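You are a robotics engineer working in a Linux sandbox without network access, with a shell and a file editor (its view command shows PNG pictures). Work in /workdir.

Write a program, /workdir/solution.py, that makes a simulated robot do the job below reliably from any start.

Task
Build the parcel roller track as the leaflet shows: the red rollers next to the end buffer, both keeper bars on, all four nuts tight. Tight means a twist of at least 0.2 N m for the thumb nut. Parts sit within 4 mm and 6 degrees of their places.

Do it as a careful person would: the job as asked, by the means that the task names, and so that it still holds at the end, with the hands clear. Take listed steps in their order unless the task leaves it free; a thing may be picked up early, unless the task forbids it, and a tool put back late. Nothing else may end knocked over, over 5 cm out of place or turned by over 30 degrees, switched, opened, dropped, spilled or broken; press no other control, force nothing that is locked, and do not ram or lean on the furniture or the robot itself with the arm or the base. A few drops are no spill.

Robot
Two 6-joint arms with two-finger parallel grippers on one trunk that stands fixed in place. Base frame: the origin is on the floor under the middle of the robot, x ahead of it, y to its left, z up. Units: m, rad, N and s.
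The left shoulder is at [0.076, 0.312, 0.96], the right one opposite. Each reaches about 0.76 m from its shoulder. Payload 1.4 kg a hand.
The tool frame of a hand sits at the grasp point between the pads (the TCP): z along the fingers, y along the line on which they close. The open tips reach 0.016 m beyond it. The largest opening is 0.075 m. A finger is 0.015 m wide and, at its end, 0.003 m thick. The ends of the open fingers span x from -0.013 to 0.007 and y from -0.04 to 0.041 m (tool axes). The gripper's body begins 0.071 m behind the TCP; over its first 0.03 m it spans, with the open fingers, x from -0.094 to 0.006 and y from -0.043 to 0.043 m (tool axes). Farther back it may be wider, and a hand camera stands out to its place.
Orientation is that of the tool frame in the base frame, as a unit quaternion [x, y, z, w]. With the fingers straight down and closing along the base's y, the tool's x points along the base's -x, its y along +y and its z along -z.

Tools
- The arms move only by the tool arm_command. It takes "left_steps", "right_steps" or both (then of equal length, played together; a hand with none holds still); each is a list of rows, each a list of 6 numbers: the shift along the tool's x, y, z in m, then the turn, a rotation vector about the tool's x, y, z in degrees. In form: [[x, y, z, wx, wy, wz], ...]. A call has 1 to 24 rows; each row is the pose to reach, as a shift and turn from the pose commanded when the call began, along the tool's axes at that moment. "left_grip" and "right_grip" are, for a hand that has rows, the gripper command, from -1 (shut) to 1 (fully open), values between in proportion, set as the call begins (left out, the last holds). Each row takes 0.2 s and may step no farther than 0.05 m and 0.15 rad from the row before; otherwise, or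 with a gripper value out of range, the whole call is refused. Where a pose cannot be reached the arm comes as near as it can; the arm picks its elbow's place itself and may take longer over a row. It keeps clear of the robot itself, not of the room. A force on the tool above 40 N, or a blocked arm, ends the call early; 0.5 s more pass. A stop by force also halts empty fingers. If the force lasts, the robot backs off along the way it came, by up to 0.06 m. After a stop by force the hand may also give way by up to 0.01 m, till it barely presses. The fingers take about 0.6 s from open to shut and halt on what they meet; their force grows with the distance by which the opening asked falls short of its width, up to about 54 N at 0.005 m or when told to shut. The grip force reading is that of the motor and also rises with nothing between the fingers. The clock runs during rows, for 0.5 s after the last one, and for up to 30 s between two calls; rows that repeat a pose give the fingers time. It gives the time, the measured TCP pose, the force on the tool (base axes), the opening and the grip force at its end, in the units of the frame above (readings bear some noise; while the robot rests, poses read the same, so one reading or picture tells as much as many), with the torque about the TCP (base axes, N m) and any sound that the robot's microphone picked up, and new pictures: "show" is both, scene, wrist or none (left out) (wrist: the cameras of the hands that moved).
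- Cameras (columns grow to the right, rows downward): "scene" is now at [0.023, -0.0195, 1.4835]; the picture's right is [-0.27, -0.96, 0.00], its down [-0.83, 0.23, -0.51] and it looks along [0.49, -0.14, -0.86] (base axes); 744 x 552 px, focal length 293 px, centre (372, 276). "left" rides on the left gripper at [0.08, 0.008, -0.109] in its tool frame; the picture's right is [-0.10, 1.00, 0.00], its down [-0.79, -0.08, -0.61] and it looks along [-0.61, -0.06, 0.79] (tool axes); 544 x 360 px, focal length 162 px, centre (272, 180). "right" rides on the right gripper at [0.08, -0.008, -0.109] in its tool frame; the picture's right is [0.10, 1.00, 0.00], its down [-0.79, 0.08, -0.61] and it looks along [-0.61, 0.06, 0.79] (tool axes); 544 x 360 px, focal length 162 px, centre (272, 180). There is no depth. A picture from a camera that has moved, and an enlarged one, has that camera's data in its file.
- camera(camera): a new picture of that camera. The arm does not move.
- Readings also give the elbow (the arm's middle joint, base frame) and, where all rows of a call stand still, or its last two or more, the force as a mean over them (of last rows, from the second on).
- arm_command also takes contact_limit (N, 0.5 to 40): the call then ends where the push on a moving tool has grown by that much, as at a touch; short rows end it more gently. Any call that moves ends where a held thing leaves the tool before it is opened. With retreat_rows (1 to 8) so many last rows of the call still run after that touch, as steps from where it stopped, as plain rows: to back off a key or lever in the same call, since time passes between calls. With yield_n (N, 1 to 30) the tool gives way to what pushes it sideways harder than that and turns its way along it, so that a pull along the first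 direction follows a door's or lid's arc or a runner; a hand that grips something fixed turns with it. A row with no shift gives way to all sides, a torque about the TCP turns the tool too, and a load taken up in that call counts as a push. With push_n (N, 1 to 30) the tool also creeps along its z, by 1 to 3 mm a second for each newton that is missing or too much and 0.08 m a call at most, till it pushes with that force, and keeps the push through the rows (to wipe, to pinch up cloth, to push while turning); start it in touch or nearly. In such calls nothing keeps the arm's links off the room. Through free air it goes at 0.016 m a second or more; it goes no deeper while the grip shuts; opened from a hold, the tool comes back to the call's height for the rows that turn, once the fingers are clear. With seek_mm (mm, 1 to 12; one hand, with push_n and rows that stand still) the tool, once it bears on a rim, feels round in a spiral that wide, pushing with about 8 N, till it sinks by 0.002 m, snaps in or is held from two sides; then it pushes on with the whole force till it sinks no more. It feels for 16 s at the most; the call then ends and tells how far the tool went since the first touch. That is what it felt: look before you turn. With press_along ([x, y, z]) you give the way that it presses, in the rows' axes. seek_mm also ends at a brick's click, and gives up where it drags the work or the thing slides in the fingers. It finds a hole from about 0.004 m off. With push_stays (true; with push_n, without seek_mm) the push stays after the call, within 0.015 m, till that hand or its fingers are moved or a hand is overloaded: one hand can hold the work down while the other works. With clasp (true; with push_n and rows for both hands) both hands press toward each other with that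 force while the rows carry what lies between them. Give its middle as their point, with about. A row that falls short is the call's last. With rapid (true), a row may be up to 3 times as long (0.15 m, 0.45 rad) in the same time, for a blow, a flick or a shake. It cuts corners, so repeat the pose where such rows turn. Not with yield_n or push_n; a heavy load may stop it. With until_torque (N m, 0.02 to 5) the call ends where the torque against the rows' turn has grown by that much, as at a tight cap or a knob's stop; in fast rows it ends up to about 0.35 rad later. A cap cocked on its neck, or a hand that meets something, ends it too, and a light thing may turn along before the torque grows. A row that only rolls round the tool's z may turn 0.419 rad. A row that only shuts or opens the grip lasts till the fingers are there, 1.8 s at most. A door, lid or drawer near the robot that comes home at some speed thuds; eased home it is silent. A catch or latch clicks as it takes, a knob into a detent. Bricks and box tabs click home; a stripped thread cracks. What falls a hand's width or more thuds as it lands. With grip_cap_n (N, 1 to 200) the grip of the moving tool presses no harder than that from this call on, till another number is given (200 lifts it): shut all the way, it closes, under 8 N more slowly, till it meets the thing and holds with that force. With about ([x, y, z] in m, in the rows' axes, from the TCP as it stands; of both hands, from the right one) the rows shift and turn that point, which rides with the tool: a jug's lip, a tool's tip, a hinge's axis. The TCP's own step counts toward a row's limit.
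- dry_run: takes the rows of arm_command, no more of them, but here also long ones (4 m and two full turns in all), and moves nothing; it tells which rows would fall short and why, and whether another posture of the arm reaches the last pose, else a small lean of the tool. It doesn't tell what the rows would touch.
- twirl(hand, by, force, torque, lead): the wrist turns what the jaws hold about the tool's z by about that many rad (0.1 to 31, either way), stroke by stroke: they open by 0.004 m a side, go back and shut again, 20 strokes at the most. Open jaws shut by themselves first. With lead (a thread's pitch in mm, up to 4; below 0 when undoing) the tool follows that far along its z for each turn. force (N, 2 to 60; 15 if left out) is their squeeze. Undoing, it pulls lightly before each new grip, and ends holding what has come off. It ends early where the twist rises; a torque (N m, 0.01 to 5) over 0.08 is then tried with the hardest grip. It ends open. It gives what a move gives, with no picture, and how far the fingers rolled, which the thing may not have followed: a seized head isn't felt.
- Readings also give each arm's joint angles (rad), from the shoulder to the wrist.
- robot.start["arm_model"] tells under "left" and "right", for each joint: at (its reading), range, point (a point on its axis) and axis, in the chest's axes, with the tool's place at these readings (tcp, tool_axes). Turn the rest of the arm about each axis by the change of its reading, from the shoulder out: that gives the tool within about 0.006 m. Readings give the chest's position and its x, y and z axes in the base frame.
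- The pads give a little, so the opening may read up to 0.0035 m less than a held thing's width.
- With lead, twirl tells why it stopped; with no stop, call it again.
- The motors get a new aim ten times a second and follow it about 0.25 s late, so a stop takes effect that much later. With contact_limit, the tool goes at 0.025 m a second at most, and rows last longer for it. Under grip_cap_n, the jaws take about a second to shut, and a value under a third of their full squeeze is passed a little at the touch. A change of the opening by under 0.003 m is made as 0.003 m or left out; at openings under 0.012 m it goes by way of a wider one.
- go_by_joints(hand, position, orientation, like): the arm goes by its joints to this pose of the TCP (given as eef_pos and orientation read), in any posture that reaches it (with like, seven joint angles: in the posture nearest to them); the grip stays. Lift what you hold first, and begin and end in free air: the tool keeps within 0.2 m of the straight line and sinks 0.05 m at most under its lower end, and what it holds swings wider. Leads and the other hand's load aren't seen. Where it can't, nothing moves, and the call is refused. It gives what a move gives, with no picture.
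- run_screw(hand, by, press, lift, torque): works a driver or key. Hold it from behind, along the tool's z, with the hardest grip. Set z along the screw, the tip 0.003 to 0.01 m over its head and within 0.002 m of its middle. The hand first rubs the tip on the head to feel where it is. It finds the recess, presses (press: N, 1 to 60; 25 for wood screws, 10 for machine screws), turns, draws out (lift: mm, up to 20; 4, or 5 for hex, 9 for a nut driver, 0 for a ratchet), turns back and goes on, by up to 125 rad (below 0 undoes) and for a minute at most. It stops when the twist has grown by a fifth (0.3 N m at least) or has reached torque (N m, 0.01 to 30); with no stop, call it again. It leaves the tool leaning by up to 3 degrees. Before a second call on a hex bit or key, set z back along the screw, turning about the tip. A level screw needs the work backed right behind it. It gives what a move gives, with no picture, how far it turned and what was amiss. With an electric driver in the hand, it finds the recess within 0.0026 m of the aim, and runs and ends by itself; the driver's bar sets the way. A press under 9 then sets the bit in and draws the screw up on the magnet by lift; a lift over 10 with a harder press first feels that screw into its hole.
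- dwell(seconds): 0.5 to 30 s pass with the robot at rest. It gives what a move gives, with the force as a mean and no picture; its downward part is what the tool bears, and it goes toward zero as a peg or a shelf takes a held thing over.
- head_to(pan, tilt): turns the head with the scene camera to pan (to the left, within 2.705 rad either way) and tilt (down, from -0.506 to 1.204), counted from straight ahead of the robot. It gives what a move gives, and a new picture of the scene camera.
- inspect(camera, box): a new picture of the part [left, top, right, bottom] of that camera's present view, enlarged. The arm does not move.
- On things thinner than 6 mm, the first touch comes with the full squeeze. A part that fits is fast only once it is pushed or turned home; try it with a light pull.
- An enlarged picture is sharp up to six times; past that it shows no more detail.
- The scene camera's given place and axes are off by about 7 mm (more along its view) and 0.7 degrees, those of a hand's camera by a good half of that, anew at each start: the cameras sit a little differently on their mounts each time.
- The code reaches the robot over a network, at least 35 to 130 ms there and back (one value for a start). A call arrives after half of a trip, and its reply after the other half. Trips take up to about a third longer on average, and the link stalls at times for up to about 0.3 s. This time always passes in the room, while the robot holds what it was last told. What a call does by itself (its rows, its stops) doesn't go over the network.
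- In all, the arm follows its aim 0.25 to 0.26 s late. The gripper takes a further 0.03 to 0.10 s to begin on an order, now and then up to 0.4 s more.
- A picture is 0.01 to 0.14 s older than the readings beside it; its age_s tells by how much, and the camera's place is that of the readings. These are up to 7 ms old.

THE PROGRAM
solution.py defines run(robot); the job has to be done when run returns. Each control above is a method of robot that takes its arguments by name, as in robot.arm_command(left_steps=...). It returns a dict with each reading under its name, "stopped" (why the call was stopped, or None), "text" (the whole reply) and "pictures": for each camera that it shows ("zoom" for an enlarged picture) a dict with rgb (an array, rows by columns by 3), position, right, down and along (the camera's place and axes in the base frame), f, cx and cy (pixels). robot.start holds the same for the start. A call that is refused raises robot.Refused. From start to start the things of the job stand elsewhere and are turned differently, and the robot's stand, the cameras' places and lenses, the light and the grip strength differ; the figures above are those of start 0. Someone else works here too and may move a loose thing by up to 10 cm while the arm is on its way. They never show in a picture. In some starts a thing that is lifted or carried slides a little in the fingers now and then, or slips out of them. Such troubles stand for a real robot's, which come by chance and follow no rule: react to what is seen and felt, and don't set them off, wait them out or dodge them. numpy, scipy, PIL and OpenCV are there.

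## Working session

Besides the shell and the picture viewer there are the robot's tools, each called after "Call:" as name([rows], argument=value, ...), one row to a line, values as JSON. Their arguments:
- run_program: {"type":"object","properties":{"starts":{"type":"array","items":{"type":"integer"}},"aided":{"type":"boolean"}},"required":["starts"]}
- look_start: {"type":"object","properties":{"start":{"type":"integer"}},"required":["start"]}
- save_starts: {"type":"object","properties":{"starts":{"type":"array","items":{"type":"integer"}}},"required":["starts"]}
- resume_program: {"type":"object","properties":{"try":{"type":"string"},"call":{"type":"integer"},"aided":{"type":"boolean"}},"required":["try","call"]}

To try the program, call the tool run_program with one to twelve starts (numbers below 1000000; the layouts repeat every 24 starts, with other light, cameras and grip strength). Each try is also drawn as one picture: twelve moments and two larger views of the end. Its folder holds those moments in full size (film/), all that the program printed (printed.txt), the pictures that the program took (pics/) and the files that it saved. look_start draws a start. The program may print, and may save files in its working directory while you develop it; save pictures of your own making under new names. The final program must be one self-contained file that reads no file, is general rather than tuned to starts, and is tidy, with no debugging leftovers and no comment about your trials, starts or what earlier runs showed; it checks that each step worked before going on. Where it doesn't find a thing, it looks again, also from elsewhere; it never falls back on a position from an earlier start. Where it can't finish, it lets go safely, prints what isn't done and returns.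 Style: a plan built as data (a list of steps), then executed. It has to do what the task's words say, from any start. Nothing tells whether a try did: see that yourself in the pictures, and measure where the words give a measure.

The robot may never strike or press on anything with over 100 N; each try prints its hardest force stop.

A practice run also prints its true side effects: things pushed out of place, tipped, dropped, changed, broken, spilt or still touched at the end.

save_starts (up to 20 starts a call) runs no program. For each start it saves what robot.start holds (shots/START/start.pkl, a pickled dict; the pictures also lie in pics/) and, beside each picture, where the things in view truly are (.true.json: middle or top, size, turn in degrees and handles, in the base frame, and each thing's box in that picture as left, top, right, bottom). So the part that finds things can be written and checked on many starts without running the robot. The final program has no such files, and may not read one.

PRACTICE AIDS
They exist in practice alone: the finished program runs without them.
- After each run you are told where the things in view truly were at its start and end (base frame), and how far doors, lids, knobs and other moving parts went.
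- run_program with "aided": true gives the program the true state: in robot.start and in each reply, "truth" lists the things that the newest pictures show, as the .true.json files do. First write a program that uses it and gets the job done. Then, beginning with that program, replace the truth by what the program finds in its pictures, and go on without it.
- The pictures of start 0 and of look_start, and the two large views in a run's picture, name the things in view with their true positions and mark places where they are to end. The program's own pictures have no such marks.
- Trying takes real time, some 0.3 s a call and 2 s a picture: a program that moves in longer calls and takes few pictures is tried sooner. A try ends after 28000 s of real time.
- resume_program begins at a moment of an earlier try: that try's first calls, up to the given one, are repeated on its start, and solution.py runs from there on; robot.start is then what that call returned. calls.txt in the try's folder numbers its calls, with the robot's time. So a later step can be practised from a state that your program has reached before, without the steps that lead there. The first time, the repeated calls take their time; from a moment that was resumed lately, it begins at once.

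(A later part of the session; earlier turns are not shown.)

```bash
cd /workdir/dev; cut -c1-250 ../runs/034_start79/trace.txt | awk '/MARK thumb nut 3/{n++} n>=1' | grep -v "miss " | head -32; echo; cut -c1-330 ../runs/034_start75/trace.txt | awk '/MARK thumb nut 2/{n++} n>=1' | grep -E "DROP|survey|take n|examined|TROUBLE|SOUND" | head -14
```

```text
 565  885.4 MARK thumb nut 3 on and tight
 565  885.4 take nut(0.388 0.146 0.750 14) left tilt 30
 568  893.6   look l[ -1.7   0.0   0.1   0.1  -0.0  -0.1] frame 71/83 bar 192/201 bar 37/57 rack 84/116 nut 47/47
 571  896.8   taken [  2.0  -0.5   1.3   0.0  -0.1   0.0] 0.0257
 574  900.7   look l[ -7.9   2.2  -2.6   0.2   0.3   0.2] frame 93/97[  1.5   0.3   0.0   0.0   0.0   0.1] bar 0/1 bar 181/189 rack 118/168[  2.5  -1.2  -0.0   0.0   0.0   0.1] nut 48/54[ -0.8  -0.2   0.6  -0.3   1.4   0.2]
 577  902.2   look l[ -0.7   1.4   0.2  -0.2   0.1   0.0] frame 99/116 bar 0/4 bar 252/278 rack 251/307 nut 186/204[  1.4   0.1  -2.1   0.2  -0.8  -0.1]
 583  906.8   look l[ -2.0  -1.2  -0.8   0.1   0.1  -0.2] frame 107/127 bar 0/7 bar 277/303 rack 238/294 nut 190/202[  0.1  -0.0  -0.2   0.0  -0.1  -0.0]
 589  911.2   look l[ -1.2   1.0  -0.8  -0.1   0.1  -0.1] frame 97/117 bar 0/1 bar 250/269 rack 256/312 nut 196/204[ -0.1   0.0  -0.0  -0.0  -0.0   0.0]
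 595  915.5   look l[ -0.4  -0.7   0.4  -0.0  -0.0   0.0] frame 83/101 bar 0/2 bar 254/279 rack 241/294 nut 200/205[ -0.0  -0.0   0.0   0.0  -0.0  -0.0]
 601  919.9   look l[ -0.2   2.6  -0.3  -0.0   0.0   0.2] frame 81/103 bar 0/0 bar 241/263 rack 257/313 nut 194/203[ -0.0   0.0  -0.1  -0.0   0.4   0.0]
 608  924.9   look l[ -0.6  -1.9   0.5   0.1  -0.3  -0.3] frame 96/117 bar 0/3 bar 198/286 rack 222/294 nut 192/204[ -0.0  -0.0  -0.0   0.0  -0.1  -0.0]
 611  928.1 TROUBLE a move was cut short at the end of the arm's reach
 611  928.1 MARK free hands
 612  928.9 TROUBLE a move was cut short at the end of the arm's reach
 613  931.4 STOP stopped in row 3 (left hand): the force on the tool changed by as much as was asked; the commanded pose now lies on the row's line, as far along as th
 616  934.3 TROUBLE a move was cut short at the end of the arm's reach
 616  934.3 MARK free hands
 618  937.7 survey missing [] frame(0.463 -0.116 0.741 -89) rack(0.530 -0.494 0.741 -110) rack(0.541 0.236 0.741 57) buffer(0.690 -0.315 0.766 176) nut(0.409 -0.390 0.750 0) | load ste ste ste ste red ste ste red bar bar nut nut nut
 620  944.5   look l[  2.5   0.2   1.6  -0.2  -0.1   0.2] frame 75/80 bar 0/0 bar 177/180 nut 53/53 rack 150/205
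 627  955.0   look l[  0.6  -1.2  -0.7   0.5  -0.0  -0.0] frame 114/130 bar 77/78 bar 29/30 nut 51/51 rack 153/157
 629  959.6   look l[  1.1   1.0   1.9  -0.6  -0.2  -0.1] frame 81/86 bar 0/0 bar 194/199 nut 53/55 rack 142/192
 645  996.2   look l[  0.2   0.2  -0.4   0.2  -0.1   0.0] frame 60/97 bar 0/3 bar 195/197 nut 50/51 rack 137/186
 662 1040.6   look l[  0.0  -0.3   0.3  -0.2   0.2  -0.1] frame 36/54 bar 0/5 bar 192/196 nut 49/51 rack 131/184
 679 1087.2   look l[ -0.2   0.0   0.3  -0.0  -0.1   0.0] frame 40/59 bar 0/7 bar 187/194 nut 51/51 rack 130/181
 696 1133.6   look l[ -0.2  -0.0  -0.2   0.2   0.0  -0.1] frame 36/45 bar 0/8 bar 188/192 nut 47/49 rack 126/178
 701 1139.3 STOP stopped in row 4 (left hand): the torque grew by the amount asked; the commanded pose is now the measured one
 705 1141.6   look l[  1.4  -0.0  -0.5   0.2   0.1   0.2] frame 101/109 bar 0/0 bar 250/288 nut 193/209 rack 342/400
 713 1148.9   twist True 0.53 asked 0.47 h 0.2

 417  636.2 take nut(0.339 -0.457 0.749 129) right tilt 10
 424  647.1 DROP right [ 0.3327 -0.452   0.8077]
 425  648.5 SOUND None
 426  649.5 SOUND None
 426  649.5 TROUBLE a move was stopped: let go for practice
 429  652.8 survey missing ['nut'] frame(0.470 -0.114 0.740 -89) rack(0.547 0.212 0.740 95) rack(0.547 -0.485 0.740 98) buffer(0.683 -0.265 0.765 139) nut(0.382 -0.361 0.749 131) nut(0.404 0.238 0.749 9) | load ste ste ste ste ste ste red bar bar red nut
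 434  665.5 take nut(0.382 -0.361 0.749 131) right tilt 10
 546  885.4 TROUBLE the nut is not where it was (11 of 54 edge points)
 548  889.2 survey missing ['nut'] frame(0.470 -0.114 0.740 -89) rack(0.547 0.212 0.740 95) rack(0.547 -0.485 0.740 98) buffer(0.683 -0.265 0.765 139) nut(0.404 0.238 0.749 9) | load ste ste ste ste ste ste red bar bar red nut nut
 562  931.1 TROUBLE the nut is not where it was (37 of 247 edge points)
 564  936.4 survey missing ['nut'] frame(0.470 -0.114 0.740 -89) rack(0.547 0.212 0.740 95) rack(0.547 -0.485 0.740 98) buffer(0.683 -0.265 0.765 139) nut(0.403 0.238 0.749 9) | load ste ste ste ste ste ste red bar bar red nut nut
 578  976.5 TROUBLE the nut is not where it was (30 of 143 edge points)
 580  981.8 survey missing ['nut'] frame(0.470 -0.114 0.740 -89) rack(0.547 0.212 0.740 95) rack(0.547 -0.485 0.740 98) buffer(0.683 -0.265 0.765 138) nut(0.403 0.238 0.749 9) | load ste ste ste ste ste ste red bar bar red nut nut
 594 1025.0 TROUBLE the nut is not where it was (36 of 245 edge points)
```

```bash
cd /workdir/dev; cut -c1-200 ../runs/034_start75/trace.txt | awk '$1>=429 && $1<=434 || $1>=543 && $1<=578' | grep -vE "survey"; cut -c1-100 ../runs/034_start79/trace.txt | awk '$1>=574 && $1<=611' | grep miss | head -16
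```

```text
 431  659.3   look l[  0.6  -0.2   0.4  -0.3  -0.3   0.1] bar 197/198 bar 180/190 rack 141/155
 434  665.5   look r[  0.7  -0.1  -0.3  -0.1  -0.4  -0.1] frame 122/145 bar 102/123 bar 128/133 rack 97/101
 434  665.5 take nut(0.382 -0.361 0.749 131) right tilt 10
 543  877.1 MARK thumb nut 3 on and tight
 546  885.4   look l[ -0.8   0.7  -0.5  -0.1   0.0  -0.0] frame 83/88 bar 0/0 bar 172/175 rack 145/188 nut 11/54
 546  885.4 TROUBLE the nut is not where it was (11 of 54 edge points)
 546  885.4 MARK free hands
 550  896.5   look l[  1.2  -0.3   0.4   0.0  -0.3   0.2] bar 187/187 bar 180/190 rack 150/161
 553  903.0   look r[  1.1  -0.7   0.5  -0.1   0.1  -0.3] frame 114/137 bar 80/101 bar 127/130 rack 103/107
 556  912.3   look l[ -1.6  -0.4  -2.7  -0.2   0.2   0.0] frame 29/31 bar 1/2 bar 8/8 rack 222/232
 559  923.8   look r[ -0.3   1.3   0.4  -0.0   0.1   0.4] frame 107/118 bar 92/96 bar 70/72 rack 0/0
 562  931.1   look r[ -0.1  -0.6  -1.5   0.3   0.5   0.1] frame 217/241 bar 0/0 bar 296/308 rack 212/253 nut 37/247[ -1.2   4.9  -1.3 130.0  10.6 114.0]
 562  931.1 TROUBLE the nut is not where it was (37 of 247 edge points)
 562  931.1 MARK free hands
 566  943.7   look l[  1.4   0.0   0.9   0.2  -0.3   0.2] bar 190/190 bar 181/191 rack 138/162
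 569  949.5   look r[  1.2  -0.1   1.1  -0.1  -0.5  -0.3] frame 108/137 bar 84/103 bar 126/132 rack 102/107
 572  958.8   look l[ -0.4  -0.1   0.6  -0.4  -0.0  -0.2] frame 28/30 bar 0/0 bar 6/6 rack 221/233
 575  969.2   look r[ -0.6  -0.4   0.0  -0.1   0.1   0.1] frame 107/116 bar 89/91 bar 72/72 rack 0/0
 578  976.5   look r[ -0.4   0.9  -0.7   0.2   0.4   0.3] frame 234/266 bar 0/0 bar 291/301 rack 305/344 nut 30/143[  0.4   5.2   1.0  -2.4  -2.6 -92.0]
 578  976.5 TROUBLE the nut is not where it was (30 of 143 edge points)
 578  976.5 MARK free hands
 575  902.2   miss  -1.3  -0.5  19.2 F [-2.5  2.3  0.3]
 578  903.6   miss  -0.1  -1.2  15.8 F [-7.   3.9 -1.3]
 579  904.6   miss  -1.2  -0.9  12.6 F [-1.4  0.2  4.1]
 581  906.8   miss  -2.4   0.3  16.3 F [-1.2  1.7  0.5]
 584  908.1   miss   0.6  -1.5  17.5 F [-4.1  1.2 -0.1]
 585  909.1   miss  -0.7  -0.7  13.1 F [ 7.1 -4.6  3. ]
 587  911.2   miss  -0.7  -1.2  22.4 F [ 5.2 -2.1 -0.4]
 590  912.5   miss  -1.5   0.5  12.9 F [ 2.9 -1.4  0. ]
 591  913.3   miss  -1.0  -0.0  12.5 F [ 5.6 -3.6  2.1]
 593  915.5   miss  -2.6   1.0  16.9 F [-0.4 -0.7 -0.7]
 596  916.8   miss   1.3   0.2  18.5 F [ 3.8 -2.8  0.2]
 597  917.7   miss  -0.8   0.8  12.5 F [ 2.4 -1.   5.5]
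 599  919.9   miss  -0.8   0.9  20.8 F [ 0.3 -0.3  0.4]
 602  921.2   miss  -0.8   1.5  13.1 F [ 4.9 -3.1  0.1]
 603  921.9   miss  -1.7   2.0  10.9 F [-4.   1.6  1.5]
 604  922.7   miss  -1.9   2.2  10.7 F [ 0.6 -0.4  4.7]
```

```bash
cd /workdir; ls; ls dev; ls runs | tail -20; wc -l dev/p*.py; cat dev/mk.sh; cat dev/e0.py
```

```text
dev
pics
runs
shots
solution.py
start0
an1.pkl
an1.py
an2.py
base0.py
builds
cal1.py
cal2.pkl
cal2.py
cal3.py
cal4.pkl
cal4.py
col.py
colours.pkl
dry.py
e0.py
e1.py
e10.py
e11.py
e12.py
e13.py
e14.py
e15.py
e16.py
e17.py
e18.py
e2.py
e3.py
e4.py
e5.py
e6.py
e7.py
e8.py
e9.py
e_tmp.py
ed.py
kin0.py
lib.py
looks.py
looks_all.pkl
mk.sh
models0.py
mont.py
old
p1_geom.py
p2_shape.py
p3_parts.py
p4_see.py
p5_arm.py
p6_robot.py
p7_scene.py
p8_moves.py
p9_job.py
pa_run.py
reg.py
replay.py
rp.py
sim.py
states
t_a.py
t_b.py
t_c.py
t_d.py
t_e.py
t_f.py
t_fall.py
t_g.py
t_h.py
t_i.py
t_j.py
t_k.py
t_l.py
t_m.py
t_n.py
t_o.py
t_p.py
t_plan.py
t_q.py
t_r.py
t_survey.py
t_x.py
t_y.py
tr.sh
worlds.pkl
x0.py
x1.py
027_start57
027_start58
027_start59
028_start51
029_start57
030_start33
031_start33
032_start48
032_start49
032_start50
032_start52
032_start53
032_start54
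033_start54
034_start75
034_start79
034_start80
034_start81
034_start82
034_start83
    75 dev/p1_geom.py
   160 dev/p2_shape.py
   112 dev/p3_parts.py
   253 dev/p4_see.py
    60 dev/p5_arm.py
   160 dev/p6_robot.py
   454 dev/p7_scene.py
   270 dev/p8_moves.py
   544 dev/p9_job.py
    47 dev/pa_run.py
  2135 total
#!/bin/bash
# mk.sh [experiment.py [state.pkl]]: builds ../solution.py
cd /workdir/dev
if [ -n "$1" ]; then cat p[0-9a]_*.py x0.py $1 > ../solution.py; else cat p[0-9a]_*.py > ../solution.py; fi
if [ -n "$2" ]; then python3 -c "
import base64,zlib
print('RESUME=%r'%base64.b64encode(zlib.compress(open('$2','rb').read())).decode())" >> ../solution.py; fi
python3 -c "import ast;ast.parse(open('/workdir/solution.py').read())"
mkdir -p builds; cp ../solution.py builds/after_$(ls ../runs | cut -c1-3 | sort | tail -1).py
```

```bash
cd /workdir/dev; cat p1_geom.py p2_shape.py p3_parts.py
```

```text
from itertools import islice, product

import cv2
import numpy as np
from scipy.ndimage import grey_dilation
from scipy.spatial.transform import Rotation

MM = 0.001
DEG = np.pi / 180
EX, EY, EZ = np.eye(3)
HANDS = ("left", "right")


class Trouble(Exception):
    """A step did not go as planned."""


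# ---------------------------------------------------------------- rigid motions (4 x 4 matrices)

def unit(v):
    v = np.asarray(v, float)
    return v / np.maximum(np.linalg.norm(v, axis=-1, keepdims=True), 1e-12)


def turn(rotvec):
    return Rotation.from_rotvec(rotvec).as_matrix()


def turn_of(R):
    return Rotation.from_matrix(R[:3, :3]).as_rotvec()


def pose(p=(0, 0, 0), R=np.eye(3)):
    T = np.eye(4)
    T[:3, :3], T[:3, 3] = R[:3, :3], p
    return T


def flat_pose(p, yaw):
    return pose(p, turn(EZ * yaw))


def inv(T):
    return pose(-T[:3, :3].T @ T[:3, 3], T[:3, :3].T)


def apply(T, points):
    return np.asarray(points, float) @ T[:3, :3].T + T[:3, 3]


def shifted(T, shift):
    return pose(T[:3, 3] + shift, T)


def nudged(T, step):
    """T shifted by step[:3] and turned about its own origin by step[3:], both in the outer axes."""
    return pose(T[:3, 3] + step[:3], turn(step[3:]) @ T[:3, :3])


def gap(A, B):
    """The step that takes pose A to pose B."""
    return np.r_[B[:3, 3] - A[:3, 3], turn_of(B[:3, :3] @ A[:3, :3].T)]


def yaw_of(T):
    return np.arctan2(T[1, 0], T[0, 0])


def wrap(angle, period=2 * np.pi):
    return (angle + period / 2) % period - period / 2


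def length(v):
    return float(np.linalg.norm(v))


# ---------------------------------------------------------------- shapes

TABLE, BLUE, YELLOW, WOOD, RED, STEEL, BLACK, HOLE, HAND, NOT_HAND = range(10)


class Shape:
    """A rigid thing made of convex blocks and round pieces, with points along its edges (sizes given in mm)."""

    SPACING = 1.5 * MM
    FACES = 10

    def __init__(self, ribbed=False):
        self.ribbed = ribbed        # its round pieces have no clean outline
        self.planes, self.block_colours, self.rounds, self.holes = [], [], [], []
        self.points, self.tangents, self.corners = [], [], []

    def line(self, a, b):
        n = max(1, int(length(b - a) / self.SPACING))
        self.points.append(a + np.outer((np.arange(n) + 0.5) / n, b - a))
        self.tangents.append(np.tile(unit(b - a), (n, 1)))

    def circle(self, centre, axis, radius):
        e1 = unit(np.cross(axis, EX if abs(axis[0]) < 0.9 else EY))
        e2 = np.cross(axis, e1)
        a = np.linspace(0, 2 * np.pi, max(24, int(radius * 2 * np.pi / MM)), endpoint=False)[:, None]
        self.points.append(centre + radius * (np.cos(a) * e1 + np.sin(a) * e2))
        self.tangents.append(np.cos(a) * e2 - np.sin(a) * e1)

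    def block(self, colour, near, far, edges_above=-np.inf):
        """The convex body between two matching polygons; edges that lie wholly below edges_above are not used."""
        near, far = np.array(near, float) * MM, np.array(far, float) * MM
        n, middle = len(near), (near.mean(0) + far.mean(0)) / 2
        faces = [near[:3], far[:3]] + [np.array([near[i], near[(i + 1) % n], far[i]]) for i in range(n)]
        planes = []
        for a, b, c in faces:
            normal = unit(np.cross(b - a, c - a))
            normal *= np.sign(normal @ (a - middle))
            planes.append(np.r_[normal, normal @ a])
        self.planes.append(planes + planes[:1] * (self.FACES - len(planes)))
        self.block_colours.append(colour)
        self.corners += [near, far]
        for i in range(n):
            for a, b in ((near[i], near[i - 1]), (far[i], far[i - 1]), (near[i], far[i])):
                if max(a[2], b[2]) > edges_above * MM:
                    self.line(a, b)

    def wall(self, colour, outline, y, edges_above=-np.inf):
        """An outline in x and z, drawn out from y[0] to y[1]."""
        self.block(colour, *([(x, side, z) for x, z in outline] for side in y), edges_above)

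    def box(self, colour, x, y, z, edges_above=-np.inf):
        self.wall(colour, [(x[0], z[0]), (x[1], z[0]), (x[1], z[1]), (x[0], z[1])], y, edges_above)

    def round(self, colour, a, b, radius, end_radius=None, rims=(True, True)):
        a, b = np.array(a, float) * MM, np.array(b, float) * MM
        radii = radius * MM, (end_radius or radius) * MM
        self.rounds.append((a, b, *radii, colour))
        spread = max(radii) * np.sqrt(1 - unit(b - a) ** 2)
        self.corners += [np.array([p + s * spread for p in (a, b) for s in (-1, 1)])]
        for centre, r, wanted in zip((a, b), radii, rims):
            if wanted:
                self.circle(centre, unit(b - a), r)

    def hole(self, centre, radius):
        """The mouth of a hole along z."""
        self.holes.append((np.array(centre, float) * MM, radius * MM))
        self.circle(self.holes[-1][0], EZ, radius * MM)

    def done(self):
        self.planes = np.array(self.planes).reshape(-1, self.FACES, 4)
        self.block_colours = np.array(self.block_colours, int)
        self.points, self.tangents = np.vstack(self.points), np.vstack(self.tangents)
        corners = np.vstack(self.corners)
        self.low, self.high = corners.min(0), corners.max(0)
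        return self

    def edges(self, eye):
        """Points and tangents of all edges, with the outlines of the round pieces as seen from eye."""
        points, tangents = [self.points], [self.tangents]
        for a, b, r0, r1, _ in () if self.ribbed else self.rounds:
            axis = unit(b - a)
            out = eye - a - axis * ((eye - a) @ axis)
            along = (eye - a) @ axis / length(b - a)
            cos = (r0 + (r1 - r0) * along) / max(length(out), 1e-9)
            n = int(length(b - a) / self.SPACING)
            if abs(cos) < 1 and n:
                for side in (-1, 1):
                    radial = unit(out) * cos + side * np.cross(axis, unit(out)) * np.sqrt(1 - cos ** 2)
                    p, q = a + r0 * radial, b + r1 * radial
                    points.append(p + np.outer((np.arange(n) + 0.5) / n, q - p))
                    tangents.append(np.tile(unit(q - p), (n, 1)))
        return np.vstack(points), np.vstack(tangents)

    def cast(self, eye, rays):
        """Where the rays from eye first meet the shape: distance, colour and normal."""
        depth, colour, normal = np.full(len(rays), np.inf), np.zeros(len(rays), int), np.zeros((len(rays), 3))
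        safe = np.where(np.abs(rays) < 1e-9, 1e-9, rays)
        t0, t1 = (self.low - eye) / safe, (self.high - eye) / safe
        near = np.flatnonzero(np.maximum(np.minimum(t0, t1).max(1), 0) <= np.maximum(t0, t1).min(1) + 1e-6)
        if not len(near):
            return depth, colour, normal
        d, rows = rays[near], np.arange(len(near))

        def keep(t, c, n):
            better = t < depth[near]
            i = near[better]
            depth[i], colour[i], normal[i] = t[better], np.broadcast_to(c, t.shape)[better], n[better]

        if len(self.planes):
            normals = self.planes[..., :3].transpose(1, 0, 2)
            room = (self.planes[..., 3] - self.planes[..., :3] @ eye).T[:, None, :].astype(np.float32)
            speed = (d @ normals.transpose(0, 2, 1)).astype(np.float32)
            t = room / np.where(np.abs(speed) < 1e-9, 1e-9, speed)
            entries = np.where(speed <= -1e-9, t, -np.inf)
            enter, leave = entries.max(0), np.where(speed > -1e-9, t, np.inf).min(0)
            enter = np.where((enter < leave) & (enter > 0), enter, np.inf)
            block = enter.argmin(1)
            keep(enter[rows, block], self.block_colours[block], normals[entries[:, rows, block].argmax(0), block])
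        for a, b, r0, r1, c in self.rounds:
            axis, size, o = unit(b - a), length(b - a), eye - a
            slope, oa, da = (r1 - r0) / size, o @ axis, d @ axis
            oc, dc, r = o - oa * axis, d - np.outer(da, axis), r0 + slope * oa
            qa, qb, qc = (dc ** 2).sum(1) - (slope * da) ** 2, dc @ oc - r * slope * da, oc @ oc - r ** 2
            disc = qb ** 2 - qa * qc
            t = (-qb - np.sqrt(np.maximum(disc, 0))) / np.where(np.abs(qa) < 1e-12, 1e-12, qa)
            h = oa + t * da
            keep(np.where((disc > 0) & (t > 0) & (h >= 0) & (h <= size), t, np.inf), c,
                 unit(unit(oc + t[:, None] * dc) - slope * axis))
            if not 0 <= oa <= size:
                level, radius, facing = (0, r0, -axis) if oa < 0 else (size, r1, axis)
                t = (level - oa) / np.where(np.abs(da) < 1e-9, 1e-9, da)
                inside = np.linalg.norm(oc + t[:, None] * dc, axis=1) < radius
                keep(np.where(inside & (t > 0), t, np.inf), c, np.tile(facing, (len(d), 1)))
        hit = near[np.isfinite(depth[near])]
        for centre, radius in self.holes:
            spot = eye + rays[hit] * depth[hit, None] - centre
            colour[hit[(np.hypot(spot[:, 0], spot[:, 1]) < radius) & (np.abs(spot[:, 2]) < 0.2 * MM)]] = HOLE
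        return depth, colour, normal

    def distance(self, points):
        """About how far each point is outside the shape (below 0: inside)."""
        best = np.full(len(points), np.inf)
        if len(self.planes):
            best = (self.planes[..., :3] @ points.T - self.planes[..., 3:]).max(1).min(0)
        for a, b, r0, r1, _ in self.rounds:
            along = (points - a) @ unit(b - a)
            out = np.linalg.norm(points - a - np.outer(along, unit(b - a)), axis=1) - max(r0, r1)
            best = np.minimum(best, np.maximum(out, np.maximum(-along, along - length(b - a))))
        return best

    def comb(self, colour, x, y, z, slots, slot_width, slot_floor, bevel):
        """A rail along x with bevelled slots across its top."""
        self.box(colour, x, y, (z[0], slot_floor), z[0])
        ends = [x[0]] + [s + side * slot_width / 2 for s in slots for side in (-1, 1)] + [x[1]]
        for a, b in zip(ends[::2], ends[1::2]):
            rise = [(b, z[1])] if b == x[1] else [(b, z[1] - bevel[1]), (b - bevel[0], z[1])]
            fall = [(a, z[1])] if a == x[0] else [(a + bevel[0], z[1]), (a, z[1] - bevel[1])]
            self.wall(colour, [(a, slot_floor), (b, slot_floor)] + rise + fall, y, slot_floor)


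# ---------------------------------------------------------------- the kit (sizes in mm)

SLOTS = -171.5 + 45 * np.arange(8)          # along the frame, towards the end buffer
STUDS = (-201, 173)
RAIL_Y, RAIL_TOP, SLOT_FLOOR, AXLE_Z, STUD_TOP = 75, 45, 36, 40, 74
PIN_X, PIN_Y, PIN_TOP, TIE_TOP = 201.3, 35, 58, 30
TIES = ((-214, -189, 18), (-26.5, -1.5, 18), (188.5, 214, TIE_TOP))
RACK_SLOTS, RACK_AXLE_Z = 45 * (np.arange(4) - 1.5), 24.7
BAR_HOLE = 187


def frame_shape():
    s = Shape()
    for side in (-1, 1):
        y = side * RAIL_Y
        s.comb(BLUE, (-214, 214), (y - 8, y + 8), (4, RAIL_TOP), SLOTS, 9, SLOT_FLOOR, (2, 2))
        for x in STUDS:
            s.round(STEEL, (x, y, RAIL_TOP), (x, y, STUD_TOP - 0.5), 2.9, rims=(False, False))
        s.round(STEEL, (PIN_X, side * PIN_Y, TIE_TOP), (PIN_X, side * PIN_Y, PIN_TOP - 1), 4, rims=(False, False))
    for *x, top in TIES:
        s.box(BLUE, x, (8 - RAIL_Y, RAIL_Y - 8), (4, top), 4)
    return s.done()


def rack_shape():
    s = Shape()
    s.box(WOOD, (-84, 84), (-69, 69), (0, 6), 0)
    for y in ((-83, -69), (69, 83)):
        s.comb(WOOD, (-84, 84), y, (0, 28), RACK_SLOTS, 10, 20.7, (1.5, 1.5))
    return s.done()


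def roller_shape(colour):
    s = Shape()
    s.round(colour, (0, -61.2, 0), (0, 61.2, 0), 14.1)
    for side in (-1, 1):
        s.round(BLACK, (0, side * 61.2, 0), (0, side * 64.6, 0), 14.1, 12.7, rims=(False, True))
        s.round(STEEL, (0, side * 64.6, 0), (0, side * 81.7, 0), 3.8, rims=(False, True))
    return s.done()


def bar_shape():
    s = Shape()
    s.box(YELLOW, (-198, 198), (-8, 8), (-8, 8))
    for x in (-BAR_HOLE, BAR_HOLE):
        s.hole((x, 0, 8), 3.5)
    return s.done()


def buffer_shape():
    s = Shape()
    s.box(BLACK, (-10.7, 10.7), (-50, 50), (-25, 25))
    for y in (-PIN_Y, PIN_Y):
        s.hole((0, y, 25), 4.8)
    return s.done()


def nut_shape():
    s = Shape(ribbed=True)
    s.round(BLACK, (0, 0, -3.9), (0, 0, 9), 13.1)
    s.round(YELLOW, (0, 0, -9), (0, 0, -3.9), 9.2)
    for z in (-9, 9):
        s.hole((0, 0, z), 3.3)
    return s.done()


# A finger of a shut hand, in the tool's axes: at each z, its span in x and in y.
FINGER = np.array([(16, 6.5, -4.8, 0.1, 2.8), (2.9, 6.3, -16.4, 0.05, 5.2), (-11.2, 6.7, -29, 0.9, 7.6),
                   (-27.2, 6.5, -44.6, 2.2, 14.35), (-47.1, 6.4, -54, 2.2, 22.7), (-66.5, 5.4, -52.1, 3.3, 29)])


def finger_shape(side):
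    sections = [[(x, side * y, z) for x, y in ((near, pad), (far, pad), (far, back), (near, back))]
                for z, near, far, pad, back in FINGER]
    s = Shape()
    for a, b in zip(sections, sections[1:]):
        s.block(HAND, a, b)
    return s.done()


def gripper_shape():
    s = Shape()
    s.box(HAND, (-96, 8), (-50, 50), (-101, -64))
    s.round(HAND, (-44, 0, -101), (-44, 0, -210), 40)
    s.round(HAND, (-10, 0, -150), (85, 0, -125), 8)
    return s.done()


def finger_skin():
    points = []
    for z in range(16, -69, -4):
        near, _, pad, back = (np.interp(-z, -FINGER[:, 0], column) for column in FINGER.T[1:])
        far = np.interp(-z, (-16, 71), (-4.8, -94))
        points += [(x, y, z) for x in np.linspace(near, far, int((near - far) / 6) + 2) for y in (pad, back)]
        points.append((far, (pad + back) / 2, z))
    return np.array(points) * MM


def hand_skin(opening):
    """Points all over the parts of a hand that come near the work: fingers, gripper and camera."""
    finger = FINGER_SKIN + EY * opening / 2
    return np.vstack([finger, finger * (1, -1, 1), GRIPPER_SKIN])


FINGER_SKIN = finger_skin()
GRIPPER_SKIN = MM * np.array([(x, y, -70) for x in range(-96, 9, 13) for y in range(-45, 46, 15)]
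                             + [(x, y, z) for x, z in ((96, -97), (80, -109), (110, -115)) for y in range(-30, 31, 10)])
SHAPES = {"frame": frame_shape(), "rack": rack_shape(), "steel": roller_shape(STEEL), "red": roller_shape(RED),
          "bar": bar_shape(), "buffer": buffer_shape(), "nut": nut_shape(), "hand": gripper_shape()}
FINGERS = {side: finger_shape(side) for side in (-1, 1)}
```

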